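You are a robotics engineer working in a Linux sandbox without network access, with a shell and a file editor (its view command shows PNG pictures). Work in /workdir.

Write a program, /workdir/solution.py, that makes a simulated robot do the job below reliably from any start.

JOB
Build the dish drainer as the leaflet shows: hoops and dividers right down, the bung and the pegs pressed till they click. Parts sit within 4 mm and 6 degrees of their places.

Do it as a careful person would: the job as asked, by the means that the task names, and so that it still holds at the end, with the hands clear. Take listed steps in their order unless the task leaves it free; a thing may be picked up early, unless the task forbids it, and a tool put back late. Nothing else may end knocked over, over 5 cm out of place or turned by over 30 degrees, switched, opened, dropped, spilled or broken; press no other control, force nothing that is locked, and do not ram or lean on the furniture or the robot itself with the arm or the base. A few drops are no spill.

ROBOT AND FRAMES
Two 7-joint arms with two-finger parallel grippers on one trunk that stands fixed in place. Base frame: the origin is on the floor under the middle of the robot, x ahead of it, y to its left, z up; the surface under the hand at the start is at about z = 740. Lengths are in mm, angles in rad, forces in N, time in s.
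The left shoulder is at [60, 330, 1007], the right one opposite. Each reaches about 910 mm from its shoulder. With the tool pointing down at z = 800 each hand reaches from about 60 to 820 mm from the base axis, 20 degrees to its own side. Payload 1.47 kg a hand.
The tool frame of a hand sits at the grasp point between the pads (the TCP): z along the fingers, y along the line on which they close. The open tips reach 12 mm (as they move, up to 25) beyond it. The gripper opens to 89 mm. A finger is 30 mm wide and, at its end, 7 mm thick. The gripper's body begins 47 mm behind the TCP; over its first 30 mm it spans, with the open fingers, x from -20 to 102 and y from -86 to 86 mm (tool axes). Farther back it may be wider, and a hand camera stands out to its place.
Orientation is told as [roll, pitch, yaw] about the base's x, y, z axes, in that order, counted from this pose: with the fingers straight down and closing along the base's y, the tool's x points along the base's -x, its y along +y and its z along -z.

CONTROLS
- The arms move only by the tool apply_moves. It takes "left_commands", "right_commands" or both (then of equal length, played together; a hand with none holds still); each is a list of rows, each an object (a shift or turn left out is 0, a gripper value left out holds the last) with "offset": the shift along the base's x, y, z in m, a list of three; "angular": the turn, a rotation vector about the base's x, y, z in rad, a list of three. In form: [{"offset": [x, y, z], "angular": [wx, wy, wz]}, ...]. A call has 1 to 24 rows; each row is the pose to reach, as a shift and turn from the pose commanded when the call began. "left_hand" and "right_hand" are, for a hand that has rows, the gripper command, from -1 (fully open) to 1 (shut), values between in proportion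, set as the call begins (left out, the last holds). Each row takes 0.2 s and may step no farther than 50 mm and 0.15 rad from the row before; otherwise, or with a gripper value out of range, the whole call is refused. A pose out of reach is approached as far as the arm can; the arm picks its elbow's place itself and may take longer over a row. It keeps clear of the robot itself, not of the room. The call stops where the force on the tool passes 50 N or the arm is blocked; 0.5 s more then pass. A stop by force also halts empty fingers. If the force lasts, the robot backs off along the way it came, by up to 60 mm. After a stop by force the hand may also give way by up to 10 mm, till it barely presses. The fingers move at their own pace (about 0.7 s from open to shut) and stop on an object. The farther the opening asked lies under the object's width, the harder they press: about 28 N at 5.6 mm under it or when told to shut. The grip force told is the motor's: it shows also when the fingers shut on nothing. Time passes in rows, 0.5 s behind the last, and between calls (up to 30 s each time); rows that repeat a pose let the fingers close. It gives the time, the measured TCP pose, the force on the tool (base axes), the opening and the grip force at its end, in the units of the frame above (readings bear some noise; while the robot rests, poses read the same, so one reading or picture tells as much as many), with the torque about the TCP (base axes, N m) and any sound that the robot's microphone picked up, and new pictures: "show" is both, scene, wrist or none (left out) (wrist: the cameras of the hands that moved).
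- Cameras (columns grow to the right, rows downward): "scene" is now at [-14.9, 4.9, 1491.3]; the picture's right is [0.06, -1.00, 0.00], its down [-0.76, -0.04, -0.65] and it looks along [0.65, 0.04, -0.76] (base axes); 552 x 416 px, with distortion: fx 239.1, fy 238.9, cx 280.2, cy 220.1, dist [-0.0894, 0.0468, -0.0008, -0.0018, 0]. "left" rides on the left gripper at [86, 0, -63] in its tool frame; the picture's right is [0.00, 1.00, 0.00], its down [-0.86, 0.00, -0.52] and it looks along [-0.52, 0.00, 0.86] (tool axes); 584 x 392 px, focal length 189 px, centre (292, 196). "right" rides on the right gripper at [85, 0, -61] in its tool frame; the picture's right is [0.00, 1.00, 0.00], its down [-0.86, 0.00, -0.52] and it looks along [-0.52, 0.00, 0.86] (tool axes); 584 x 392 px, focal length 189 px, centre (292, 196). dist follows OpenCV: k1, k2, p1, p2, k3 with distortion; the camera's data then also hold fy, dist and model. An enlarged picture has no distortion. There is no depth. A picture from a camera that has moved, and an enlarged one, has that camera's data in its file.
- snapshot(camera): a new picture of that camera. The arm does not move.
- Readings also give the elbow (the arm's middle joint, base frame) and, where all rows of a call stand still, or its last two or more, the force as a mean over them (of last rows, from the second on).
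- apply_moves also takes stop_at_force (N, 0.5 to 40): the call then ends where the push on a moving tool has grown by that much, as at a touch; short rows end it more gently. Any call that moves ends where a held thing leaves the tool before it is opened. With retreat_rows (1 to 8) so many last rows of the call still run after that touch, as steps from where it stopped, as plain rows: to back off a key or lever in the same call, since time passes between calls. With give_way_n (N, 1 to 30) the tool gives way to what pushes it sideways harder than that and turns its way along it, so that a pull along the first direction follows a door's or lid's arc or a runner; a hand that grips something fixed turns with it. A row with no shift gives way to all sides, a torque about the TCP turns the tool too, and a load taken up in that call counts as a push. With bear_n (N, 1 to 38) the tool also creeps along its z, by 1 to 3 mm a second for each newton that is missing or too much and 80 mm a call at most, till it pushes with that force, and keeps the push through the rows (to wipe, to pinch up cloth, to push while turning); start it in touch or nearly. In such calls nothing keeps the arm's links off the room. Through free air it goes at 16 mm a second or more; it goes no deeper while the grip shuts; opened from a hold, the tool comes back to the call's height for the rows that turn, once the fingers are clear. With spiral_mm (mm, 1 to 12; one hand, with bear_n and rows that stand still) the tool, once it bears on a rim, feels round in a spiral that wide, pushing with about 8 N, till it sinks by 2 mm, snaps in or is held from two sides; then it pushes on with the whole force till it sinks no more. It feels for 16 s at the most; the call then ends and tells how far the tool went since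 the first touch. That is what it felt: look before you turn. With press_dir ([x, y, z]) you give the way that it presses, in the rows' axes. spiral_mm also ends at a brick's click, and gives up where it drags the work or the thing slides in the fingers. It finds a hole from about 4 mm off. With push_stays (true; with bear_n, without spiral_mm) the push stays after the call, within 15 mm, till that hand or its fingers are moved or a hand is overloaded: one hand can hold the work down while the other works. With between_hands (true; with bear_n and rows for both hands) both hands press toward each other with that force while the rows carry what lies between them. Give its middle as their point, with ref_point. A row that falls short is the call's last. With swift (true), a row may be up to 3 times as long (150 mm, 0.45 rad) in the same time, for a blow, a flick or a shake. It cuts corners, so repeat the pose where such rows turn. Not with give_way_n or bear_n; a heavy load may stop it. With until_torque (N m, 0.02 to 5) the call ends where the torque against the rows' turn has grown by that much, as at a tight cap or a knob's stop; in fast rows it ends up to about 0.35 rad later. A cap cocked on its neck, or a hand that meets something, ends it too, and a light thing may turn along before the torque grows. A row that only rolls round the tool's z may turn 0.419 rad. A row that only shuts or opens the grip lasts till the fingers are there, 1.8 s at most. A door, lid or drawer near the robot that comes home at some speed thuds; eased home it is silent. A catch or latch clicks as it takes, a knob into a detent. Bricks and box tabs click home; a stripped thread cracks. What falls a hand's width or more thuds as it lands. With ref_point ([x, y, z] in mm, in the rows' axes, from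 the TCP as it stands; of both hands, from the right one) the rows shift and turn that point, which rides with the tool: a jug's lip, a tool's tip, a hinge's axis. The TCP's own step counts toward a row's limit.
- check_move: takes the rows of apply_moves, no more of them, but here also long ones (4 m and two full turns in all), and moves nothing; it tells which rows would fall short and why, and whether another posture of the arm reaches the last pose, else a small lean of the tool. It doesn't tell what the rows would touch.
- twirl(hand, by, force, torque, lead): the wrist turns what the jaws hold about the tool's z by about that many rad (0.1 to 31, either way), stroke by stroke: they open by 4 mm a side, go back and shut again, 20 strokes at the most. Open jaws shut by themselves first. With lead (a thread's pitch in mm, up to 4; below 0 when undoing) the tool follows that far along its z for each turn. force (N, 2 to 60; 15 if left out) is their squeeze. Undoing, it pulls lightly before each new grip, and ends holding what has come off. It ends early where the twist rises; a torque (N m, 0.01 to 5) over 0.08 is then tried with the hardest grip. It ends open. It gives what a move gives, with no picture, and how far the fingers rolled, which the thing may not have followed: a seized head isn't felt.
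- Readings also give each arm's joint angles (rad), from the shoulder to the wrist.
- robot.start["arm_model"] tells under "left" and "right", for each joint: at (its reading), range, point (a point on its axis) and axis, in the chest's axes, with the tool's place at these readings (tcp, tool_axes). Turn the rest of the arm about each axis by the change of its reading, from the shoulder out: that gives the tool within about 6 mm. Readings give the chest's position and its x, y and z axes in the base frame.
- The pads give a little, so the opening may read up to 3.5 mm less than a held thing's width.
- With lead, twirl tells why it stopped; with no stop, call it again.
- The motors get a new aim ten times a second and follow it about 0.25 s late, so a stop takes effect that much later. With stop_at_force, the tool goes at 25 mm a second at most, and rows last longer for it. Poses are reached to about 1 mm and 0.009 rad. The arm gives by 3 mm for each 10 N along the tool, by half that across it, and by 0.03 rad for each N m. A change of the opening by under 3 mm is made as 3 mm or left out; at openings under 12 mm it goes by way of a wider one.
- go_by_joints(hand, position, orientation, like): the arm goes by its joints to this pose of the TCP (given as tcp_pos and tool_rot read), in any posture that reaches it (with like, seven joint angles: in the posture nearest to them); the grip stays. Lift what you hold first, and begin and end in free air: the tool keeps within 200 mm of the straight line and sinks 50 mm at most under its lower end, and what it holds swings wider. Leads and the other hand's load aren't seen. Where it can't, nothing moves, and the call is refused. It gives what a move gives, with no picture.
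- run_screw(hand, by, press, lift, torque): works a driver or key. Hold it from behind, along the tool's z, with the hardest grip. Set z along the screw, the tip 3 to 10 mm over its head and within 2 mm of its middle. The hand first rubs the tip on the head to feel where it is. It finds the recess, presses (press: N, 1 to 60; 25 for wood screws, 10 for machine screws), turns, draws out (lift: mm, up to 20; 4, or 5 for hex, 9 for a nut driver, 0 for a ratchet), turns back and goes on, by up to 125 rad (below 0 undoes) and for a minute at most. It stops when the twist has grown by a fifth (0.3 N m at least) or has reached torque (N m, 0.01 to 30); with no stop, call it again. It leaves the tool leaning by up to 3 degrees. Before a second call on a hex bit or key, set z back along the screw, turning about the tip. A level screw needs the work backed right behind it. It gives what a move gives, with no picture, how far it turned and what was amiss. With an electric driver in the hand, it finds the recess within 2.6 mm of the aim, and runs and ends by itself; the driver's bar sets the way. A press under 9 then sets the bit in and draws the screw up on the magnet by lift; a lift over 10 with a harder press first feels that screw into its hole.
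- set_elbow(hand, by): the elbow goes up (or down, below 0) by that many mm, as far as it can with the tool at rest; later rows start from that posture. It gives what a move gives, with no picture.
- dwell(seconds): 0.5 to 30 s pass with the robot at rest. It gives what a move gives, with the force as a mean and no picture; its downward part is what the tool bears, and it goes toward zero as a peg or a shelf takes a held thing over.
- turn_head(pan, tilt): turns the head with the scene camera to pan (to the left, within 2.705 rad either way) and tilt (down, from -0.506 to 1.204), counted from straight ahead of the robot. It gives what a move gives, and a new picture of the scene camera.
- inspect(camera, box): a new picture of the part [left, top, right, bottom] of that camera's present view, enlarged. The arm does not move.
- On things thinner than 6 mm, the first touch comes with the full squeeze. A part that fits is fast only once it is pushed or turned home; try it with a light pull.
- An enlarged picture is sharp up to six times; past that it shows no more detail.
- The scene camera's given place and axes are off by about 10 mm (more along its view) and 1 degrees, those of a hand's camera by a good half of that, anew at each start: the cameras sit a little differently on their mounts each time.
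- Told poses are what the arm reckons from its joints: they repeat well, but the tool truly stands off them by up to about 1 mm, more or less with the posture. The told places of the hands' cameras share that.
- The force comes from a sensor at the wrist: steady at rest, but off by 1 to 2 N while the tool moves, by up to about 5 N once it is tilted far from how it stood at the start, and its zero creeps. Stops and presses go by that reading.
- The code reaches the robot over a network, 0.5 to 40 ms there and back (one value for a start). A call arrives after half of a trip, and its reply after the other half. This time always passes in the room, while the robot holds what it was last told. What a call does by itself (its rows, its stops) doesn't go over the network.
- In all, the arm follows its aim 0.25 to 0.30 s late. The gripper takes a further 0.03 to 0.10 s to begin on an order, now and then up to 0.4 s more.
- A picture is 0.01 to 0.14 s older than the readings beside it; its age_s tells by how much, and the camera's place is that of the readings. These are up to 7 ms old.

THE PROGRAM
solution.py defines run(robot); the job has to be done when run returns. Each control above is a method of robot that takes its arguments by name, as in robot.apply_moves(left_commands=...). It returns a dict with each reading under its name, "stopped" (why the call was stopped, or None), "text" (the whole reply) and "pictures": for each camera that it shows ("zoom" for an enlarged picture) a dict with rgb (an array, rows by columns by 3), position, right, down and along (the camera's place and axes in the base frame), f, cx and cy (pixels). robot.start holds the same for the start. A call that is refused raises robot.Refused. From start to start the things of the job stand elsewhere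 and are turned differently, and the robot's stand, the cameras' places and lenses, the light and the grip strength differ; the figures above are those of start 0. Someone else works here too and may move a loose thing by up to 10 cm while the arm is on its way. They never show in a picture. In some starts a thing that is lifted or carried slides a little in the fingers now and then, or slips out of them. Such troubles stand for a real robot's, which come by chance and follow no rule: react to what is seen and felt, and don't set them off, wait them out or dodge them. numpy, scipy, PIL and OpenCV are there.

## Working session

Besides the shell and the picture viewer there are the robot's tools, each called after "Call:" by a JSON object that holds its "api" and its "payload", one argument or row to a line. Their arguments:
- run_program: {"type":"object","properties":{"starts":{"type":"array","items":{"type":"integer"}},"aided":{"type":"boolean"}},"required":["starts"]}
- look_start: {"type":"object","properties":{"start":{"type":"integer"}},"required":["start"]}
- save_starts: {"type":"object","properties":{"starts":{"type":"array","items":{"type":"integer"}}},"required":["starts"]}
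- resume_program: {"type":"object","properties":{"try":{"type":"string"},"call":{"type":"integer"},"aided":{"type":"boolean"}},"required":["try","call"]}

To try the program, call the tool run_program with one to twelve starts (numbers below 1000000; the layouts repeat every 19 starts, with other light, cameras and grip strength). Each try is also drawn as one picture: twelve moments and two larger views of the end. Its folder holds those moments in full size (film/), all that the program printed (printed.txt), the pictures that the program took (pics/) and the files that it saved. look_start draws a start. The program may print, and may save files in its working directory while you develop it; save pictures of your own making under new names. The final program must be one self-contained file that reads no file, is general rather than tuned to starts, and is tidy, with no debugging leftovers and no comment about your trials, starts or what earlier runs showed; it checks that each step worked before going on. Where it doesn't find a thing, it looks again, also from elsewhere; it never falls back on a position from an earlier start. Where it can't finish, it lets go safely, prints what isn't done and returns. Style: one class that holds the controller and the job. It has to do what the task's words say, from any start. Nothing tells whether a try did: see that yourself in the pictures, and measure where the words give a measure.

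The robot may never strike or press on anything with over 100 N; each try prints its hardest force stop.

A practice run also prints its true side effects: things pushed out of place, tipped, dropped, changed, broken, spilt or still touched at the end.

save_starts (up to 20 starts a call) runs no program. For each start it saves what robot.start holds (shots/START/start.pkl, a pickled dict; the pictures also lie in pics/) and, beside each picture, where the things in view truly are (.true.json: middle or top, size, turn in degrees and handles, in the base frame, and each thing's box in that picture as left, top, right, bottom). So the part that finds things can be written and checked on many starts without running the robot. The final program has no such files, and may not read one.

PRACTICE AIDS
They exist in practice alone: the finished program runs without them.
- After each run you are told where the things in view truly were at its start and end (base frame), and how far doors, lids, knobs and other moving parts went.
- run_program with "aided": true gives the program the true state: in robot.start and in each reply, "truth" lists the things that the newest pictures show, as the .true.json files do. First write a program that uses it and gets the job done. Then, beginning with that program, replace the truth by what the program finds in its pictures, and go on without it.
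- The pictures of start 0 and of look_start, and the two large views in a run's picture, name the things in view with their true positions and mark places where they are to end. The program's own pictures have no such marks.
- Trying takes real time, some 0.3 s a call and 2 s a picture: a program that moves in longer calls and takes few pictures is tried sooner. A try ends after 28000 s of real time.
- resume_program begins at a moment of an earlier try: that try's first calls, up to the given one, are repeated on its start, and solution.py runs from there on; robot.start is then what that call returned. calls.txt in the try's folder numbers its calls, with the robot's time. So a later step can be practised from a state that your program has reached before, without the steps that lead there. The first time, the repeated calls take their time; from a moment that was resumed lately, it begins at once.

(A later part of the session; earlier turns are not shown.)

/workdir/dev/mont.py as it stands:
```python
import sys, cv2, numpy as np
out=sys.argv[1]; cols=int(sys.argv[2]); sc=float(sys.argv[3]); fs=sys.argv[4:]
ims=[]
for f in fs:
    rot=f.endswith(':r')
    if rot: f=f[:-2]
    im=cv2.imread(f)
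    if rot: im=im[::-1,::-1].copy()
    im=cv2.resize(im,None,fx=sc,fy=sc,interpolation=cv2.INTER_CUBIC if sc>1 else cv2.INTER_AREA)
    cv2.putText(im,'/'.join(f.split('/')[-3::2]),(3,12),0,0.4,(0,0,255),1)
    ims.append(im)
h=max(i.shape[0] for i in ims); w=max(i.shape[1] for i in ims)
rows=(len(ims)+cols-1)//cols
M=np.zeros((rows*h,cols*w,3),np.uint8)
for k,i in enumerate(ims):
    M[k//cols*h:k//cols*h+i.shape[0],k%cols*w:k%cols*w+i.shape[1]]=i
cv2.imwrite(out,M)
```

Call:
{"api": "run_program", "payload": {
  "starts": [20,21,25,26,27,30,31,32,35]
}}

```text
start 20: the program ran to its end; ended at 6 s after 5 calls; force stops 0; side effects: none; picture: runs/009_start20/film.png
truly, at the start (base frame, mm): drainer base middle [679.0, 78.0, 769.0], turned -89.0 degrees; plate hoop middle [757.0, 283.0, 802.0], turned -89.0 degrees; plate hoop middle [756.0, 326.0, 802.0], turned -89.0 degrees; plate hoop middle [756.0, 369.0, 802.0], turned -89.0 degrees; plate hoop middle [756.0, 412.0, 802.0], turned -89.0 degrees; plate hoop middle [755.0, 455.0, 802.0], turned -89.0 degrees; flatware caddy middle [829.0, -231.0, 792.0], turned 49.0 degrees; caddy divider middle [602.0, 307.0, 800.0], turned -89.0 degrees; caddy divider middle [601.0, 387.0, 800.0], turned -89.0 degrees; glass peg middle [591.0, -123.0, 803.0], turned -89.0 degrees; glass peg middle [591.0, -181.0, 803.0], turned -89.0 degrees; glass peg middle [592.0, -239.0, 803.0], turned -89.0 degrees; glass peg middle [593.0, -297.0, 803.0], turned -89.0 degrees; drain bung middle [695.0, -236.0, 767.0], turned 96.0 degrees
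truly, at the end (base frame, mm): drainer base middle [679.0, 78.0, 769.0], turned -89.0 degrees; plate hoop middle [757.0, 283.0, 802.0], turned -89.0 degrees; plate hoop middle [756.0, 326.0, 802.0], turned -89.0 degrees; plate hoop middle [756.0, 369.0, 802.0], turned -89.0 degrees; plate hoop middle [756.0, 412.0, 802.0], turned -89.0 degrees; plate hoop middle [755.0, 455.0, 802.0], turned -89.0 degrees; flatware caddy middle [829.0, -231.0, 792.0], turned 49.0 degrees; caddy divider middle [602.0, 307.0, 800.0], turned -89.0 degrees; caddy divider middle [601.0, 387.0, 800.0], turned -89.0 degrees; glass peg middle [591.0, -123.0, 803.0], turned -89.0 degrees; glass peg middle [591.0, -181.0, 803.0], turned -89.0 degrees; glass peg middle [592.0, -239.0, 803.0], turned -89.0 degrees; glass peg middle [593.0, -297.0, 803.0], turned -89.0 degrees; drain bung middle [695.0, -236.0, 767.0], turned 96.0 degrees
True True

start 21: the program ran to its end; ended at 6 s after 5 calls; force stops 0; side effects: none; picture: runs/009_start21/film.png
truly, at the start (base frame, mm): drainer base middle [624.0, 38.0, 769.0], turned 91.0 degrees; plate hoop middle [676.0, 260.0, 802.0], turned -91.0 degrees; plate hoop middle [677.0, 303.0, 802.0], turned -91.0 degrees; plate hoop middle [678.0, 346.0, 802.0], turned -91.0 degrees; plate hoop middle [679.0, 389.0, 802.0], turned -91.0 degrees; plate hoop middle [680.0, 432.0, 802.0], turned -91.0 degrees; flatware caddy middle [740.0, -246.0, 792.0], turned -119.0 degrees; caddy divider middle [522.0, 288.0, 800.0], turned -91.0 degrees; caddy divider middle [524.0, 368.0, 800.0], turned -91.0 degrees; glass peg middle [498.0, -141.0, 803.0], turned -91.0 degrees; glass peg middle [497.0, -199.0, 803.0], turned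 -91.0 degrees; glass peg middle [495.0, -257.0, 803.0], turned -91.0 degrees; glass peg middle [494.0, -315.0, 803.0], turned -91.0 degrees; drain bung middle [608.0, -333.0, 767.0], turned -137.0 degrees; beige kit board middle [602.0, 56.0, 758.0], turned -91.0 degrees
truly, at the end (base frame, mm): drainer base middle [624.0, 38.0, 769.0], turned 91.0 degrees; plate hoop middle [676.0, 260.0, 802.0], turned -91.0 degrees; plate hoop middle [677.0, 303.0, 802.0], turned -91.0 degrees; plate hoop middle [678.0, 346.0, 802.0], turned -91.0 degrees; plate hoop middle [679.0, 389.0, 802.0], turned -91.0 degrees; plate hoop middle [680.0, 432.0, 802.0], turned -91.0 degrees; flatware caddy middle [740.0, -246.0, 792.0], turned -119.0 degrees; caddy divider middle [522.0, 288.0, 800.0], turned -91.0 degrees; caddy divider middle [524.0, 368.0, 800.0], turned -91.0 degrees; glass peg middle [498.0, -141.0, 803.0], turned -91.0 degrees; glass peg middle [497.0, -199.0, 803.0], turned -91.0 degrees; glass peg middle [495.0, -257.0, 803.0], turned -91.0 degrees; glass peg middle [494.0, -315.0, 803.0], turned -91.0 degrees; drain bung middle [608.0, -333.0, 767.0], turned -137.0 degrees
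True True

start 25: the program ran to its end; ended at 6 s after 5 calls; force stops 0; side effects: none; picture: runs/009_start25/film.png
truly, at the start (base frame, mm): drainer base middle [650.0, 105.0, 769.0], turned -90.0 degrees; plate hoop middle [730.0, 310.0, 802.0], turned -90.0 degrees; plate hoop middle [730.0, 353.0, 802.0], turned -90.0 degrees; plate hoop middle [730.0, 396.0, 802.0], turned -90.0 degrees; plate hoop middle [730.0, 439.0, 802.0], turned -90.0 degrees; plate hoop middle [730.0, 482.0, 802.0], turned -90.0 degrees; flatware caddy middle [715.0, -338.0, 789.0], turned -28.0 degrees; caddy divider middle [575.0, 335.0, 800.0], turned -90.0 degrees; caddy divider middle [575.0, 415.0, 800.0], turned -90.0 degrees; glass peg middle [560.0, -95.0, 803.0], turned -90.0 degrees; glass peg middle [560.0, -153.0, 803.0], turned -90.0 degrees; glass peg middle [560.0, -211.0, 803.0], turned -90.0 degrees; glass peg middle [560.0, -269.0, 803.0], turned -90.0 degrees; drain bung middle [685.0, -212.0, 767.0], turned 50.0 degrees; beige kit board middle [660.0, 105.0, 758.0], turned -90.0 degrees
truly, at the end (base frame, mm): drainer base middle [650.0, 105.0, 769.0], turned -90.0 degrees; plate hoop middle [730.0, 310.0, 802.0], turned -90.0 degrees; plate hoop middle [730.0, 353.0, 802.0], turned -90.0 degrees; plate hoop middle [730.0, 396.0, 802.0], turned -90.0 degrees; plate hoop middle [730.0, 439.0, 802.0], turned -90.0 degrees; plate hoop middle [730.0, 482.0, 802.0], turned -90.0 degrees; flatware caddy middle [715.0, -338.0, 789.0], turned -28.0 degrees; caddy divider middle [575.0, 335.0, 800.0], turned -90.0 degrees; caddy divider middle [575.0, 415.0, 800.0], turned -90.0 degrees; glass peg middle [560.0, -95.0, 803.0],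 turned -90.0 degrees; glass peg middle [560.0, -153.0, 803.0], turned -90.0 degrees; glass peg middle [560.0, -211.0, 803.0], turned -90.0 degrees; glass peg middle [560.0, -269.0, 803.0], turned -90.0 degrees; drain bung middle [685.0, -212.0, 767.0], turned 50.0 degrees
True True

start 26: the program ran to its end; ended at 7 s after 5 calls; force stops 0; side effects: none; picture: runs/009_start26/film.png
truly, at the start (base frame, mm): drainer base middle [673.0, -9.0, 769.0], turned -92.0 degrees; plate hoop middle [760.0, 192.0, 802.0], turned -92.0 degrees; plate hoop middle [762.0, 235.0, 802.0], turned -92.0 degrees; plate hoop middle [763.0, 278.0, 802.0], turned -92.0 degrees; plate hoop middle [765.0, 321.0, 802.0], turned -92.0 degrees; plate hoop middle [767.0, 364.0, 802.0], turned -92.0 degrees; flatware caddy middle [676.0, -274.0, 792.0], turned 97.0 degrees; caddy divider middle [606.0, 223.0, 800.0], turned -92.0 degrees; caddy divider middle [609.0, 303.0, 800.0], turned -92.0 degrees; glass peg middle [575.0, -206.0, 803.0], turned -92.0 degrees; glass peg middle [573.0, -264.0, 803.0], turned -92.0 degrees; glass peg middle [571.0, -322.0, 803.0], turned -92.0 degrees; glass peg middle [569.0, -380.0, 803.0], turned -92.0 degrees; drain bung middle [741.0, -344.0, 767.0], turned -79.0 degrees
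truly, at the end (base frame, mm): drainer base middle [673.0, -9.0, 769.0], turned -92.0 degrees; plate hoop middle [760.0, 192.0, 802.0], turned -92.0 degrees; plate hoop middle [762.0, 235.0, 802.0], turned -92.0 degrees; plate hoop middle [763.0, 278.0, 802.0], turned -92.0 degrees; plate hoop middle [765.0, 321.0, 802.0], turned -92.0 degrees; plate hoop middle [767.0, 364.0, 802.0], turned -92.0 degrees; flatware caddy middle [676.0, -274.0, 792.0], turned 97.0 degrees; caddy divider middle [606.0, 223.0, 800.0], turned -92.0 degrees; caddy divider middle [609.0, 303.0, 800.0], turned -92.0 degrees; glass peg middle [575.0, -206.0, 803.0], turned -92.0 degrees; glass peg middle [573.0, -264.0, 803.0], turned -92.0 degrees; glass peg middle [571.0, -322.0, 803.0], turned -92.0 degrees; glass peg middle [569.0, -380.0, 803.0], turned -92.0 degrees; drain bung middle [741.0, -344.0, 767.0], turned -79.0 degrees
True True

start 27: the program ran to its end; ended at 7 s after 5 calls; force stops 0; side effects: none; picture: runs/009_start27/film.png
truly, at the start (base frame, mm): drainer base middle [631.0, -46.0, 769.0], turned 93.0 degrees; plate hoop middle [671.0, 176.0, 802.0], turned -91.0 degrees; plate hoop middle [672.0, 219.0, 802.0], turned -91.0 degrees; plate hoop middle [673.0, 262.0, 802.0], turned -91.0 degrees; plate hoop middle [673.0, 305.0, 802.0], turned -91.0 degrees; plate hoop middle [674.0, 348.0, 802.0], turned -91.0 degrees; flatware caddy middle [636.0, -474.0, 788.0], turned 36.0 degrees; caddy divider middle [517.0, 204.0, 800.0], turned -91.0 degrees; caddy divider middle [518.0, 284.0, 800.0], turned -91.0 degrees; glass peg middle [494.0, -226.0, 803.0], turned -91.0 degrees; glass peg middle [494.0, -284.0, 803.0], turned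 -91.0 degrees; glass peg middle [493.0, -342.0, 803.0], turned -91.0 degrees; glass peg middle [492.0, -400.0, 803.0], turned -91.0 degrees; drain bung middle [614.0, -337.0, 767.0], turned 70.0 degrees; beige kit board middle [598.0, -27.0, 758.0], turned -91.0 degrees
truly, at the end (base frame, mm): drainer base middle [631.0, -46.0, 769.0], turned 93.0 degrees; plate hoop middle [671.0, 176.0, 802.0], turned -91.0 degrees; plate hoop middle [672.0, 219.0, 802.0], turned -91.0 degrees; plate hoop middle [673.0, 262.0, 802.0], turned -91.0 degrees; plate hoop middle [673.0, 305.0, 802.0], turned -91.0 degrees; plate hoop middle [674.0, 348.0, 802.0], turned -91.0 degrees; flatware caddy middle [636.0, -474.0, 788.0], turned 36.0 degrees; caddy divider middle [517.0, 204.0, 800.0], turned -91.0 degrees; caddy divider middle [518.0, 284.0, 800.0], turned -91.0 degrees; glass peg middle [494.0, -226.0, 803.0], turned -91.0 degrees; glass peg middle [494.0, -284.0, 803.0], turned -91.0 degrees; glass peg middle [493.0, -342.0, 803.0], turned -91.0 degrees; glass peg middle [492.0, -400.0, 803.0], turned -91.0 degrees; drain bung middle [614.0, -337.0, 767.0], turned 70.0 degrees
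True True

start 30: the program ran to its end; ended at 7 s after 5 calls; force stops 0; side effects: none; picture: runs/009_start30/film.png
truly, at the start (base frame, mm): drainer base middle [650.0, 155.0, 769.0], turned -90.0 degrees; plate hoop middle [730.0, 360.0, 802.0], turned -90.0 degrees; plate hoop middle [730.0, 403.0, 802.0], turned -90.0 degrees; plate hoop middle [730.0, 446.0, 802.0], turned -90.0 degrees; plate hoop middle [730.0, 489.0, 802.0], turned -90.0 degrees; plate hoop middle [730.0, 532.0, 802.0], turned -90.0 degrees; flatware caddy middle [703.0, -93.0, 792.0], turned -43.0 degrees; caddy divider middle [575.0, 385.0, 800.0], turned -90.0 degrees; caddy divider middle [575.0, 465.0, 800.0], turned -90.0 degrees; glass peg middle [560.0, -45.0, 803.0], turned -90.0 degrees; glass peg middle [560.0, -103.0, 803.0], turned -90.0 degrees; glass peg middle [560.0, -161.0, 803.0], turned -90.0 degrees; glass peg middle [560.0, -219.0, 803.0], turned -90.0 degrees; drain bung middle [627.0, -204.0, 767.0], turned 84.0 degrees; cocoa mix pack middle [385.0, -745.0, 758.0], turned 0.0 degrees; hand soap pack middle [505.0, -725.0, 755.0], turned 0.0 degrees
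truly, at the end (base frame, mm): drainer base middle [650.0, 155.0, 769.0], turned -90.0 degrees; plate hoop middle [730.0, 360.0, 802.0], turned -90.0 degrees; plate hoop middle [730.0, 403.0, 802.0], turned -90.0 degrees; plate hoop middle [730.0, 446.0, 802.0], turned -90.0 degrees; plate hoop middle [730.0, 489.0, 802.0], turned -90.0 degrees; plate hoop middle [730.0, 532.0, 802.0], turned -90.0 degrees; flatware caddy middle [703.0, -93.0, 792.0], turned -43.0 degrees; caddy divider middle [575.0, 385.0, 800.0], turned -90.0 degrees; caddy divider middle [575.0, 465.0, 800.0], turned -90.0 degrees; glass peg middle [560.0, -45.0, 803.0], turned -90.0 degrees; glass peg middle [560.0, -103.0, 803.0], turned -90.0 degrees; glass peg middle [560.0, -161.0, 803.0], turned -90.0 degrees; glass peg middle [560.0, -219.0, 803.0], turned -90.0 degrees; drain bung middle [627.0, -204.0, 767.0], turned 84.0 degrees
True True

start 31: the program ran to its end; ended at 7 s after 5 calls; force stops 0; side effects: none; picture: runs/009_start31/film.png
truly, at the start (base frame, mm): drainer base middle [574.0, -37.0, 769.0], turned 87.0 degrees; plate hoop middle [674.0, 174.0, 802.0], turned -90.0 degrees; plate hoop middle [674.0, 217.0, 802.0], turned -90.0 degrees; plate hoop middle [673.0, 260.0, 802.0], turned -90.0 degrees; plate hoop middle [673.0, 303.0, 802.0], turned -90.0 degrees; plate hoop middle [673.0, 346.0, 802.0], turned -90.0 degrees; flatware caddy middle [609.0, -474.0, 789.0], turned -46.0 degrees; caddy divider middle [519.0, 198.0, 800.0], turned -90.0 degrees; caddy divider middle [518.0, 278.0, 800.0], turned -90.0 degrees; glass peg middle [505.0, -232.0, 803.0], turned -90.0 degrees; glass peg middle [506.0, -290.0, 803.0], turned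 -90.0 degrees; glass peg middle [506.0, -348.0, 803.0], turned -90.0 degrees; glass peg middle [506.0, -406.0, 803.0], turned -90.0 degrees; drain bung middle [684.0, -312.0, 767.0], turned -43.0 degrees; beige kit board middle [605.0, -32.0, 758.0], turned -90.0 degrees
truly, at the end (base frame, mm): drainer base middle [574.0, -37.0, 769.0], turned 87.0 degrees; plate hoop middle [674.0, 174.0, 802.0], turned -90.0 degrees; plate hoop middle [674.0, 217.0, 802.0], turned -90.0 degrees; plate hoop middle [673.0, 260.0, 802.0], turned -90.0 degrees; plate hoop middle [673.0, 303.0, 802.0], turned -90.0 degrees; plate hoop middle [673.0, 346.0, 802.0], turned -90.0 degrees; flatware caddy middle [609.0, -474.0, 789.0], turned -46.0 degrees; caddy divider middle [519.0, 198.0, 800.0], turned -90.0 degrees; caddy divider middle [518.0, 278.0, 800.0], turned -90.0 degrees; glass peg middle [505.0, -232.0, 803.0], turned -90.0 degrees; glass peg middle [506.0, -290.0, 803.0], turned -90.0 degrees; glass peg middle [506.0, -348.0, 803.0], turned -90.0 degrees; glass peg middle [506.0, -406.0, 803.0], turned -90.0 degrees; drain bung middle [684.0, -312.0, 767.0], turned -43.0 degrees
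True True

start 32: the program ran to its end; ended at 6 s after 5 calls; force stops 0; side effects: none; picture: runs/009_start32/film.png
truly, at the start (base frame, mm): drainer base middle [594.0, 66.0, 769.0], turned -106.0 degrees; plate hoop middle [661.0, 271.0, 802.0], turned -91.0 degrees; plate hoop middle [662.0, 314.0, 802.0], turned -91.0 degrees; plate hoop middle [663.0, 357.0, 802.0], turned -91.0 degrees; plate hoop middle [664.0, 400.0, 802.0], turned -91.0 degrees; plate hoop middle [665.0, 443.0, 802.0], turned -91.0 degrees; flatware caddy middle [718.0, -233.0, 792.0], turned -72.0 degrees; caddy divider middle [506.0, 300.0, 800.0], turned -91.0 degrees; caddy divider middle [508.0, 380.0, 800.0], turned -91.0 degrees; glass peg middle [482.0, -130.0, 803.0], turned -91.0 degrees; glass peg middle [480.0, -188.0, 803.0], turned -91.0 degrees; glass peg middle [479.0, -246.0, 803.0], turned -91.0 degrees; glass peg middle [478.0, -304.0, 803.0], turned -91.0 degrees; drain bung middle [615.0, -234.0, 767.0], turned 37.0 degrees; beige kit board middle [586.0, 68.0, 758.0], turned -91.0 degrees
truly, at the end (base frame, mm): drainer base middle [594.0, 66.0, 769.0], turned -106.0 degrees; plate hoop middle [661.0, 271.0, 802.0], turned -91.0 degrees; plate hoop middle [662.0, 314.0, 802.0], turned -91.0 degrees; plate hoop middle [663.0, 357.0, 802.0], turned -91.0 degrees; plate hoop middle [664.0, 400.0, 802.0], turned -91.0 degrees; plate hoop middle [665.0, 443.0, 802.0], turned -91.0 degrees; flatware caddy middle [718.0, -233.0, 792.0], turned -72.0 degrees; caddy divider middle [506.0, 300.0, 800.0], turned -91.0 degrees; caddy divider middle [508.0, 380.0, 800.0], turned -91.0 degrees; glass peg middle [482.0, -130.0, 803.0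], turned -91.0 degrees; glass peg middle [480.0, -188.0, 803.0], turned -91.0 degrees; glass peg middle [479.0, -246.0, 803.0], turned -91.0 degrees; glass peg middle [478.0, -304.0, 803.0], turned -91.0 degrees; drain bung middle [615.0, -234.0, 767.0], turned 37.0 degrees
True True

start 35: the program ran to its end; ended at 7 s after 5 calls; force stops 0; side effects: none; picture: runs/009_start35/film.png
truly, at the start (base frame, mm): drainer base middle [575.0, 45.0, 769.0], turned 178.0 degrees; plate hoop middle [680.0, 260.0, 802.0], turned -90.0 degrees; plate hoop middle [680.0, 303.0, 802.0], turned -90.0 degrees; plate hoop middle [680.0, 346.0, 802.0], turned -90.0 degrees; plate hoop middle [680.0, 389.0, 802.0], turned -90.0 degrees; plate hoop middle [680.0, 432.0, 802.0], turned -90.0 degrees; flatware caddy middle [719.0, -200.0, 792.0], turned 131.0 degrees; caddy divider middle [525.0, 285.0, 800.0], turned -90.0 degrees; caddy divider middle [525.0, 365.0, 800.0], turned -90.0 degrees; glass peg middle [510.0, -145.0, 803.0], turned -90.0 degrees; glass peg middle [510.0, -203.0, 803.0], turned -90.0 degrees; glass peg middle [510.0, -261.0, 803.0], turned -90.0 degrees; glass peg middle [510.0, -319.0, 803.0], turned -90.0 degrees; drain bung middle [591.0, -230.0, 767.0], turned -152.0 degrees
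truly, at the end (base frame, mm): drainer base middle [575.0, 45.0, 769.0], turned 178.0 degrees; plate hoop middle [680.0, 260.0, 802.0], turned -90.0 degrees; plate hoop middle [680.0, 303.0, 802.0], turned -90.0 degrees; plate hoop middle [680.0, 346.0, 802.0], turned -90.0 degrees; plate hoop middle [680.0, 389.0, 802.0], turned -90.0 degrees; plate hoop middle [680.0, 432.0, 802.0], turned -90.0 degrees; flatware caddy middle [719.0, -200.0, 792.0], turned 131.0 degrees; caddy divider middle [525.0, 285.0, 800.0], turned -90.0 degrees; caddy divider middle [525.0, 365.0, 800.0], turned -90.0 degrees; glass peg middle [510.0, -145.0, 803.0], turned -90.0 degrees; glass peg middle [510.0, -203.0, 803.0], turned -90.0 degrees; glass peg middle [510.0, -261.0, 803.0], turned -90.0 degrees; glass peg middle [510.0, -319.0, 803.0], turned -90.0 degrees; drain bung middle [591.0, -230.0, 767.0], turned -152.0 degrees
True True
```

```bash
cd /workdir; cat > dev/pano.py <<'E'
import pickle,glob,numpy as np,cv2
def stitch(ps):
    f=min(p['f'] for p in ps)
    lo=np.array([-np.array([p['cx'],p['cy']])*f/p['f'] for p in ps]); hi=np.array([(np.array(p['rgb'].shape[1::-1])-[p['cx'],p['cy']])*f/p['f'] for p in ps])
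    c=-np.ceil([lo[:,0].min(),lo[:,1].max()]); size=(np.array([hi[:,0].max(),hi[:,1].min()])+c).astype(int)
    out=np.zeros((size[1],size[0],3),np.uint8)
    for p,l in zip(ps,lo):
        s=f/p['f']; t=c-.5-s*(np.array([p['cx'],p['cy']])-.5)
        w=cv2.warpAffine(p['rgb'],np.array([[s,0,t[0]],[0,s,t[1]]]),tuple(int(v) for v in size),flags=cv2.INTER_LINEAR,borderMode=cv2.BORDER_REPLICATE)
        a=max(int(l[0]+c[0])+20,0) if p is not ps[0] else 0; out[:,a:]=w[:,a:]
    return dict(ps[0],rgb=out,f=f,cx=c[0],cy=c[1])
def panos():
    out={}
    for d in sorted(glob.glob('/workdir/runs/00[89]_start*')):
        L=pickle.load(open(d+'/log.pkl','rb')); out[int(d.split('start')[1])]=stitch([e['pic'] for e in L[:3]])
    return out
if __name__=='__main__':
    for s,p in panos().items(): cv2.imwrite(f'/tmp/v/pano{s}.png',p['rgb'][...,::-1]); print(s,p['rgb'].shape,p['f'])
E
python3 dev/pano.py; python3 dev/mont.py /tmp/m.png 2 0.72 /tmp/v/pano*.png
```

```text
19 (400, 1359, 3) 831.2
20 (400, 1367, 3) 838.8
21 (404, 1374, 3) 1040.3
25 (400, 1365, 3) 758.8
26 (404, 1375, 3) 809.9
27 (403, 1365, 3) 996.6
30 (400, 1360, 3) 943.0
31 (403, 1367, 3) 958.1
32 (401, 1367, 3) 795.4
35 (405, 1378, 3) 1031.5
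```

View /tmp/m.png

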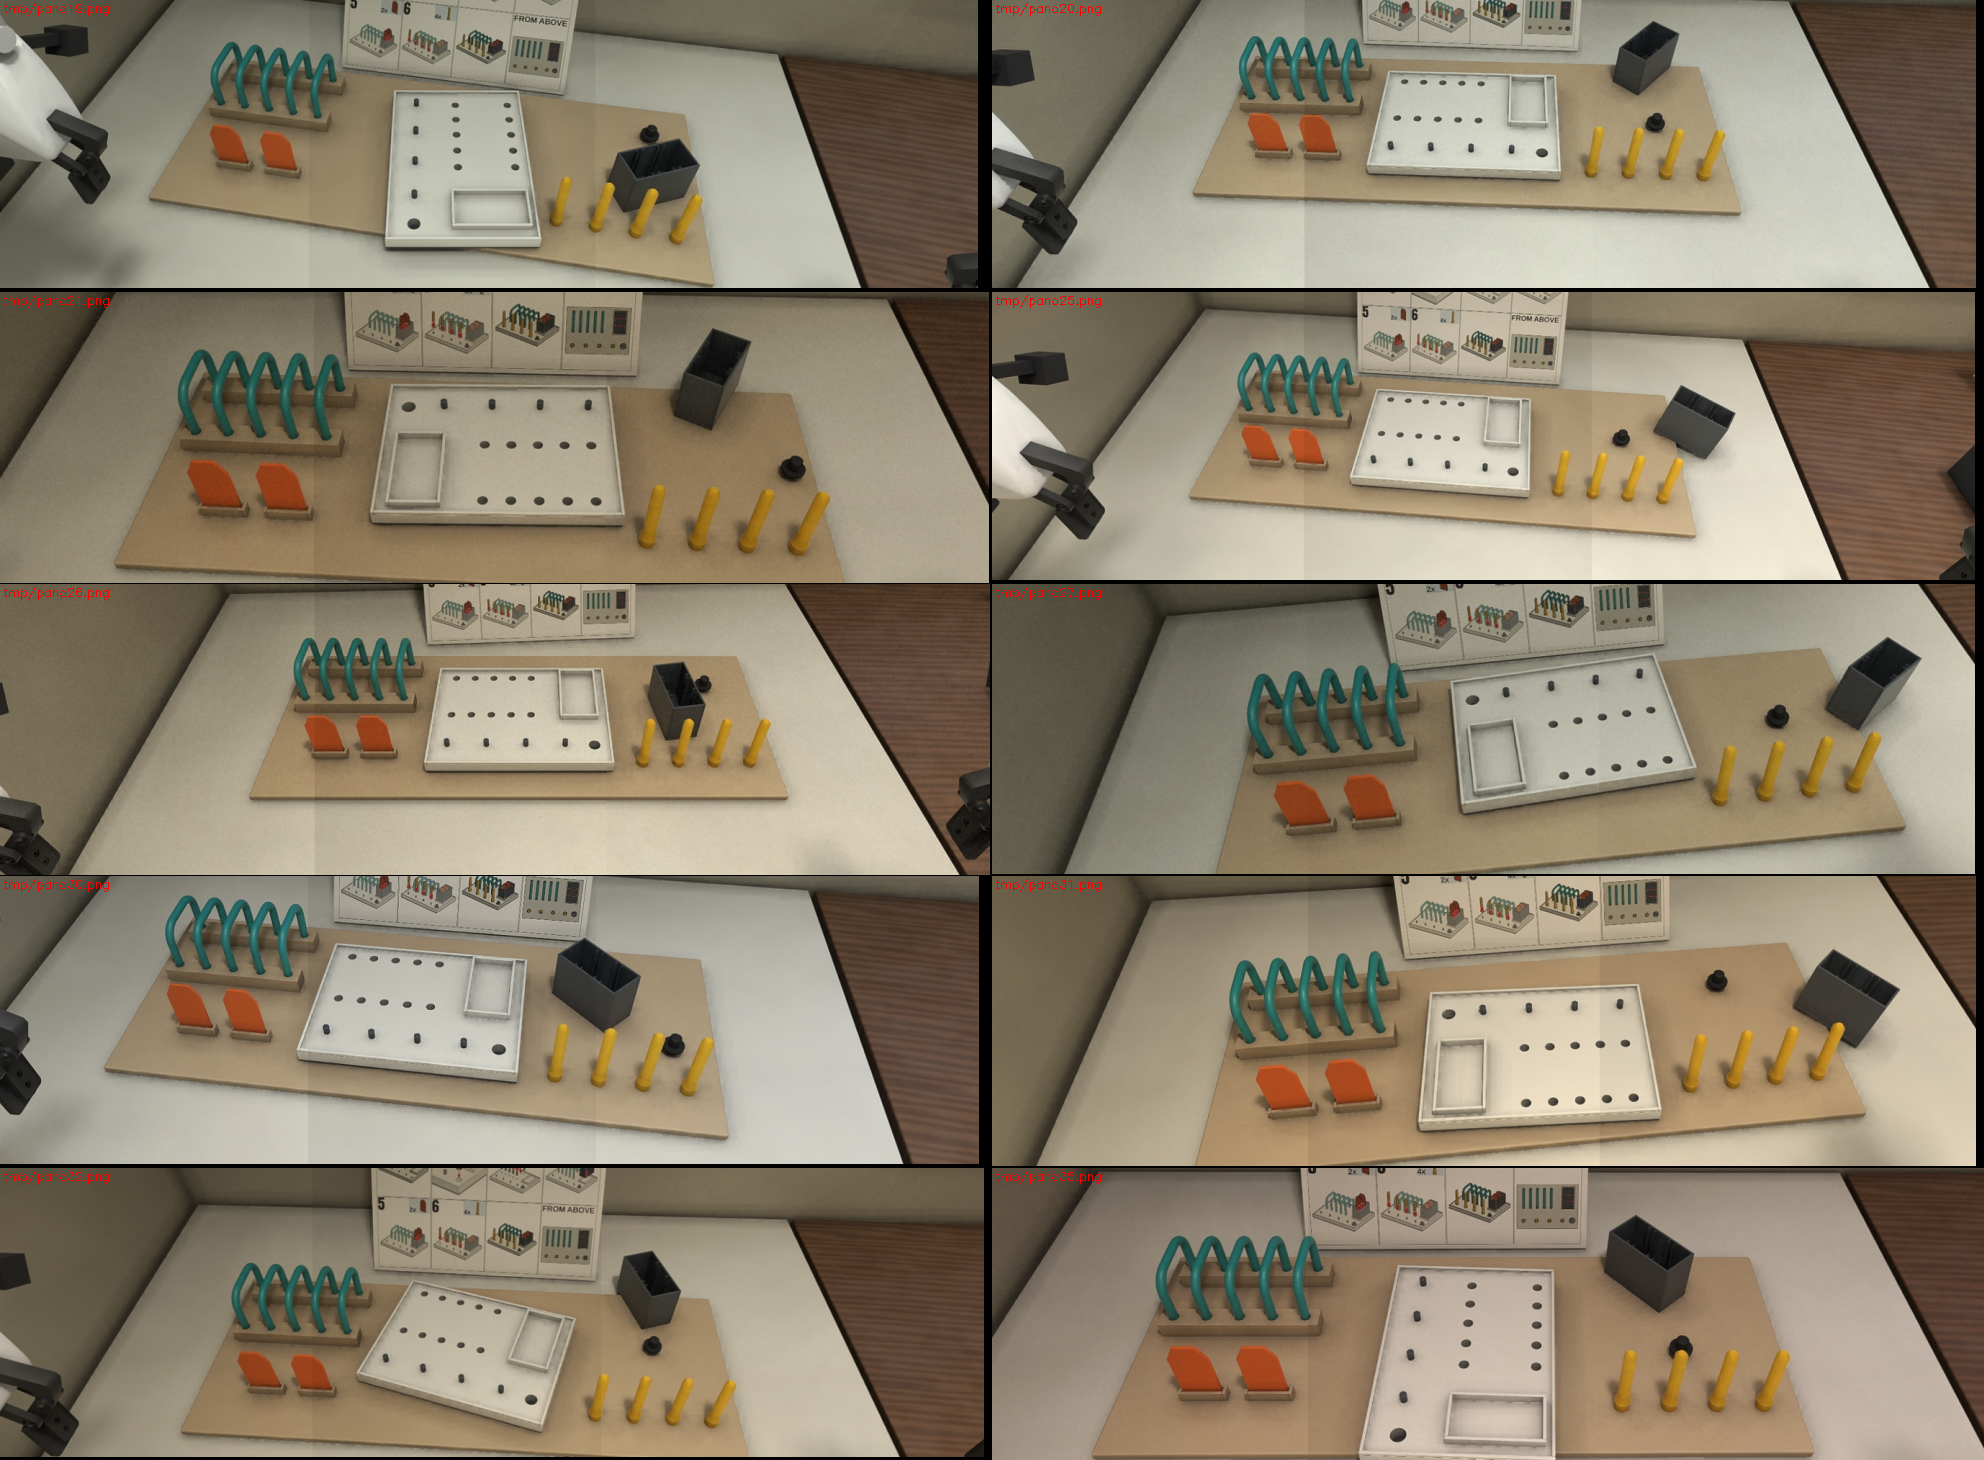

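```bash
cd /workdir; cat > dev/col.py <<'E'
from pano import *
ims=[p['rgb'] for p in panos().values()]
L=pickle.load(open('runs/006_start4/log.pkl','rb')); hs=[e['pic']['rgb'] for e in L if e['cam']!='scene']
hs+=[cv2.imread(f'shots/{s}/pics/000_{c}.png')[...,::-1] for s in range(19) for c in('left','right')]
out=[]
for group in (ims,hs):
    H=np.zeros((300,400));H2=np.zeros((300,400))
    for im in group:
        im=cv2.blur(im.astype('f4'),(3,3)); lum=im.mean(2); a,b=np.percentile(lum,[85,97]); w=np.median(im[(lum>=a)&(lum<=b)],0)
        if group is ims: print(w.round())
        c=np.log(im/w+0.02); x=(c[...,0]-c[...,1]).ravel(); y=(c[...,1]-c[...,2]).ravel()
        H+=np.histogram2d(y,x,bins=(300,400),range=((-.6,2.4),(-2,2)))[0]
        H2+=np.histogram2d((im/w).mean(2).ravel(),x,bins=(300,400),range=((0,1.2),(-2,2)))[0]
    for h,g in ((H,np.arange(10,300,50)),(H2,np.arange(0,300,50))):
        v=cv2.applyColorMap((np.log1p(h)*25).clip(0,255).astype('u1'),cv2.COLORMAP_INFERNO); v[g]=80; v[:,::50]=80; out.append(v[::-1])
cv2.imwrite('/tmp/m.png',np.vstack([np.hstack(out[:2]),np.hstack(out[2:])]))
E
python3 dev/col.py
```

```text
[189. 190. 175.]
[211. 212. 197.]
[171. 162. 141.]
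[226. 220. 201.]
[211. 201. 178.]
[185. 183. 167.]
[203. 201. 191.]
[213. 199. 175.]
[188. 179. 160.]
[194. 179. 165.]
```

View /tmp/m.png

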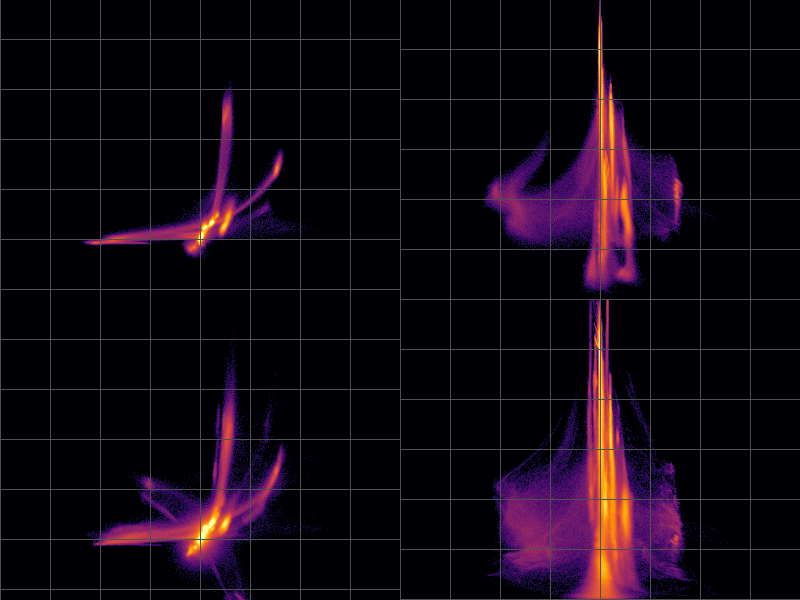

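```bash
cd /workdir; df -h . | tail -1; grep -v "^go\|^jgo" runs/006_start4/printed.txt | cut -c1-170 | awk 'length<171' | sed -n '1,14p;62,84p'; cut -c1-260 runs/007_start4/printed.txt | head -14
```

```text
/dev/vda        252G  1.6G   80G   2% /
grip 40.3 0.0 [0.0, -0.2, 0.1] 9.4
grip 15.1 27.9 [0.1, 0.2, 0.2] 12.7
   818.0 [505.0, -107.1, 817.4] [-0.2, -0.2, -0.2] [0.02, -0.03, 0.0] None []
   816.0 [504.6, -107.2, 814.9] [0.0, 0.2, -0.2] [-0.03, -0.01, 0.01] None []
   814.0 [505.3, -106.3, 813.8] [1.5, 2.4, 1.0] [0.2, -0.21, -0.01] None []
   812.0 [505.6, -105.9, 812.9] [0.7, 1.1, 2.5] [0.07, -0.04, 0.0] None []
   810.0 [505.5, -106.0, 812.7] [1.0, 1.5, 5.0] [0.05, 0.01, 0.0] None []
   808.0 [505.6, -106.3, 812.0] [-0.5, 0.8, 8.3] [0.05, 0.02, 0.0] None []
   806.0 [505.6, -106.3, 811.5] [-1.8, 0.0, 11.0] [0.02, 0.07, 0.0] None []
   804.0 [505.3, -106.3, 811.2] [-3.7, -0.8, 14.8] [-0.01, 0.09, 0.0] None []
   802.0 [505.3, -106.2, 811.1] [-4.6, -1.1, 17.1] [-0.06, 0.14, -0.01] None []
   800.0 [505.7, -106.2, 809.8] [-5.6, -1.9, 19.2] [-0.06, 0.17, -0.02] None []
   798.0 [505.9, -106.2, 809.4] [-7.3, -2.8, 22.6] [-0.06, 0.24, -0.02] None []
   796.0 [506.2, -106.1, 809.2] [-8.8, -3.8, 25.6] [-0.07, 0.28, -0.03] None []
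   950.0 [601.5, -85.2, 951.1] [-0.2, 0.0, 0.2] [0.01, 0.05, -0.01] None []
   946.0 [601.3, -85.0, 946.6] [0.0, -0.2, 0.2] [0.03, 0.05, 0.01] None []
   942.0 [601.1, -85.1, 942.9] [-0.1, 0.2, 0.1] [-0.02, 0.01, -0.01] None []
   938.0 [601.4, -84.9, 939.0] [-0.2, -0.2, 0.0] [0.04, 0.0, 0.0] None []
   934.0 [601.5, -85.2, 934.4] [-0.2, -0.1, 0.2] [0.01, 0.01, 0.0] None []
   930.0 [601.5, -85.2, 930.5] [0.1, -0.1, 0.2] [0.02, 0.04, -0.01] None []
   926.0 [601.4, -85.3, 926.5] [-0.2, -0.2, 0.6] [0.03, -0.01, 0.0] None []
   922.0 [601.3, -85.1, 922.4] [0.2, -0.2, 0.2] [0.03, 0.04, 0.01] None []
   918.0 [601.3, -85.3, 918.4] [0.2, -0.2, 0.2] [0.04, 0.03, 0.0] None []
   914.0 [601.3, -85.4, 915.1] [-0.1, -0.3, 0.2] [0.06, 0.0, 0.0] None []
   910.0 [601.4, -85.1, 910.4] [0.0, -0.3, 0.1] [0.05, 0.0, 0.0] None []
   906.0 [601.6, -85.2, 906.6] [0.1, -0.4, -0.1] [0.05, 0.02, -0.01] None []
   902.0 [601.5, -85.6, 902.9] [-0.2, -0.4, 0.0] [0.07, 0.01, 0.01] None []
   898.0 [601.4, -85.2, 899.0] [0.2, -0.1, 0.2] [0.01, 0.04, 0.0] None []
   894.0 [601.4, -85.3, 894.5] [0.2, -0.1, 0.4] [0.03, 0.04, 0.0] None []
   890.0 [601.5, -85.8, 891.1] [0.1, -0.2, 0.3] [0.03, 0.03, 0.0] None []
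   886.0 [601.6, -85.4, 886.6] [0.0, -0.5, 0.5] [0.09, 0.01, 0.0] None []
   882.0 [601.7, -85.6, 884.0] [0.0, -0.1, 1.6] [-0.01, 0.05, 0.0] None []
   878.0 [602.1, -85.6, 884.0] [-1.7, 1.4, 7.0] [0.08, 0.11, -0.01] None []
   874.0 [602.1, -85.6, 883.9] [-2.7, 2.6, 12.0] [0.16, 0.16, -0.01] None []
   870.0 [602.1, -85.7, 883.9] [-4.7, 4.1, 17.1] [0.25, 0.24, 0.0] None []
grip 24.8 0.1 [0.0, -0.4, 0.2] 140.3
grip 39.6 0.1 [-0.1, -0.4, 0.0] 149.4
start 22.1 [504.8, -107.3, 820.0] [-0.001, 0.003, 1.569] [-0.1, 0.0, 0.1] [0.02, 0.16, 0.03] None [] ['stopped', 'text', 'truth', 'pictures']
touch 23.3 [505.5, -105.9, 813.4] [-0.001, 0.003, 1.569] [0.2, 0.1, 0.8] None stopped in row 1 (right hand): the force on the tool changed by as much as was asked; the commanded pose now lies on the row's line, as far along as the tool got ["right joints allow
still 24.3 [505.3, -106.1, 813.5] [-0.005, 0.0, 1.569] [2.3, 1.8, 1.7] [1.49, 1.28, 1.42] None ["right joints allow a turn about the tool's z of: [1.047, -5.76]"] ['stopped', 'text', "right joints allow a turn about the tool's z of", 'truth', 'pictures']
bear20 25.8 [505.6, -106.3, 809.8] [-0.005, 0.001, 1.569] [-6.1, -2.1, 19.1] [-3.95, -1.21, 14.74] None ["right joints allow a turn about the tool's z of: [1.745, -5.76]"] ['stopped', 'text', "right joints allow a turn about the tool's z of", 'truth', 'picture
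still 26.7 [505.6, -106.3, 809.8] [-0.005, 0.001, 1.569] [-6.0, -2.2, 18.9] [-5.92, -2.22, 18.95] None ["right joints allow a turn about the tool's z of: [1.745, -5.76]"] ['stopped', 'text', "right joints allow a turn about the tool's z of", 'truth', 'pictures
bear38 29.3 [505.9, -105.7, 803.3] [-0.011, -0.005, 1.568] [-1.3, -0.3, 37.3] [-3.85, -1.57, 32.7] None ["right joints allow a turn about the tool's z of: [1.745, -5.76]", 'heard: snap'] ['stopped', 'text', "right joints allow a turn about the tool's z of", 'h
still 30.2 [505.9, -105.7, 803.3] [-0.009, -0.005, 1.568] [-1.4, -0.3, 37.2] [-1.53, -0.38, 37.2] None ["right joints allow a turn about the tool's z of: [1.745, -5.76]"] ['stopped', 'text', "right joints allow a turn about the tool's z of", 'truth', 'pictures
stop40 31.2 [505.7, -105.9, 803.3] [-0.005, -0.004, 1.568] [-3.2, -0.2, 4.5] None stopped in row 1 (right hand): the force on the tool passed its limit at 61 N (the readings are from after the stop); the commanded pose is now the measured one ["right joints al
still 32.2 [505.7, -105.9, 803.3] [-0.004, -0.004, 1.568] [-3.0, -0.5, 4.0] [-2.45, -0.25, 4.01] None ["right joints allow a turn about the tool's z of: [1.745, -5.76]", 'stops so far: 1, the hardest at 61 N'] ['stopped', 'text', "right joints allow a turn abo
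pull 33.1 [505.6, -106.9, 803.2] [-0.004, -0.004, 1.568] [-0.2, -1.4, -0.3] None stopped in row 1 (right hand): the force on the tool changed by as much as was asked; the commanded pose now lies on the row's line, as far along as the tool got ["right joints al
still 34.1 [505.7, -106.9, 803.2] [-0.002, -0.002, 1.567] [-2.8, -2.7, 1.2] [-2.25, -2.39, 0.99] None ["right joints allow a turn about the tool's z of: [1.745, -5.76]", 'stops so far: 1, the hardest at 61 N'] ['stopped', 'text', "right joints allow a turn abo
back 34.8 [505.7, -106.9, 803.2] [-0.002, -0.002, 1.567] [-5.0, -3.6, 6.3] None None ["right joints allow a turn about the tool's z of: [1.745, -5.76]", 'stops so far: 1, the hardest at 61 N'] ['stopped', 'text', "right joints allow a turn about the tool's z o
open 36.2 [505.6, -106.9, 803.1] [-0.002, -0.002, 1.567] [0.0, -0.1, 0.0] [-0.13, -0.2, 0.1] None ["right joints allow a turn about the tool's z of: [1.745, -5.76]", 'stops so far: 1, the hardest at 61 N'] ['stopped', 'text', "right joints allow a turn about t
up 37.1 [506.5, -106.3, 879.3] [-0.007, -0.009, 1.567] [-0.2, 0.1, 0.1] None None ["right joints allow a turn about the tool's z of: [1.047, -5.236]", 'stops so far: 1, the hardest at 61 N'] ['stopped', 'text', "right joints allow a turn about the tool's z of"
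```

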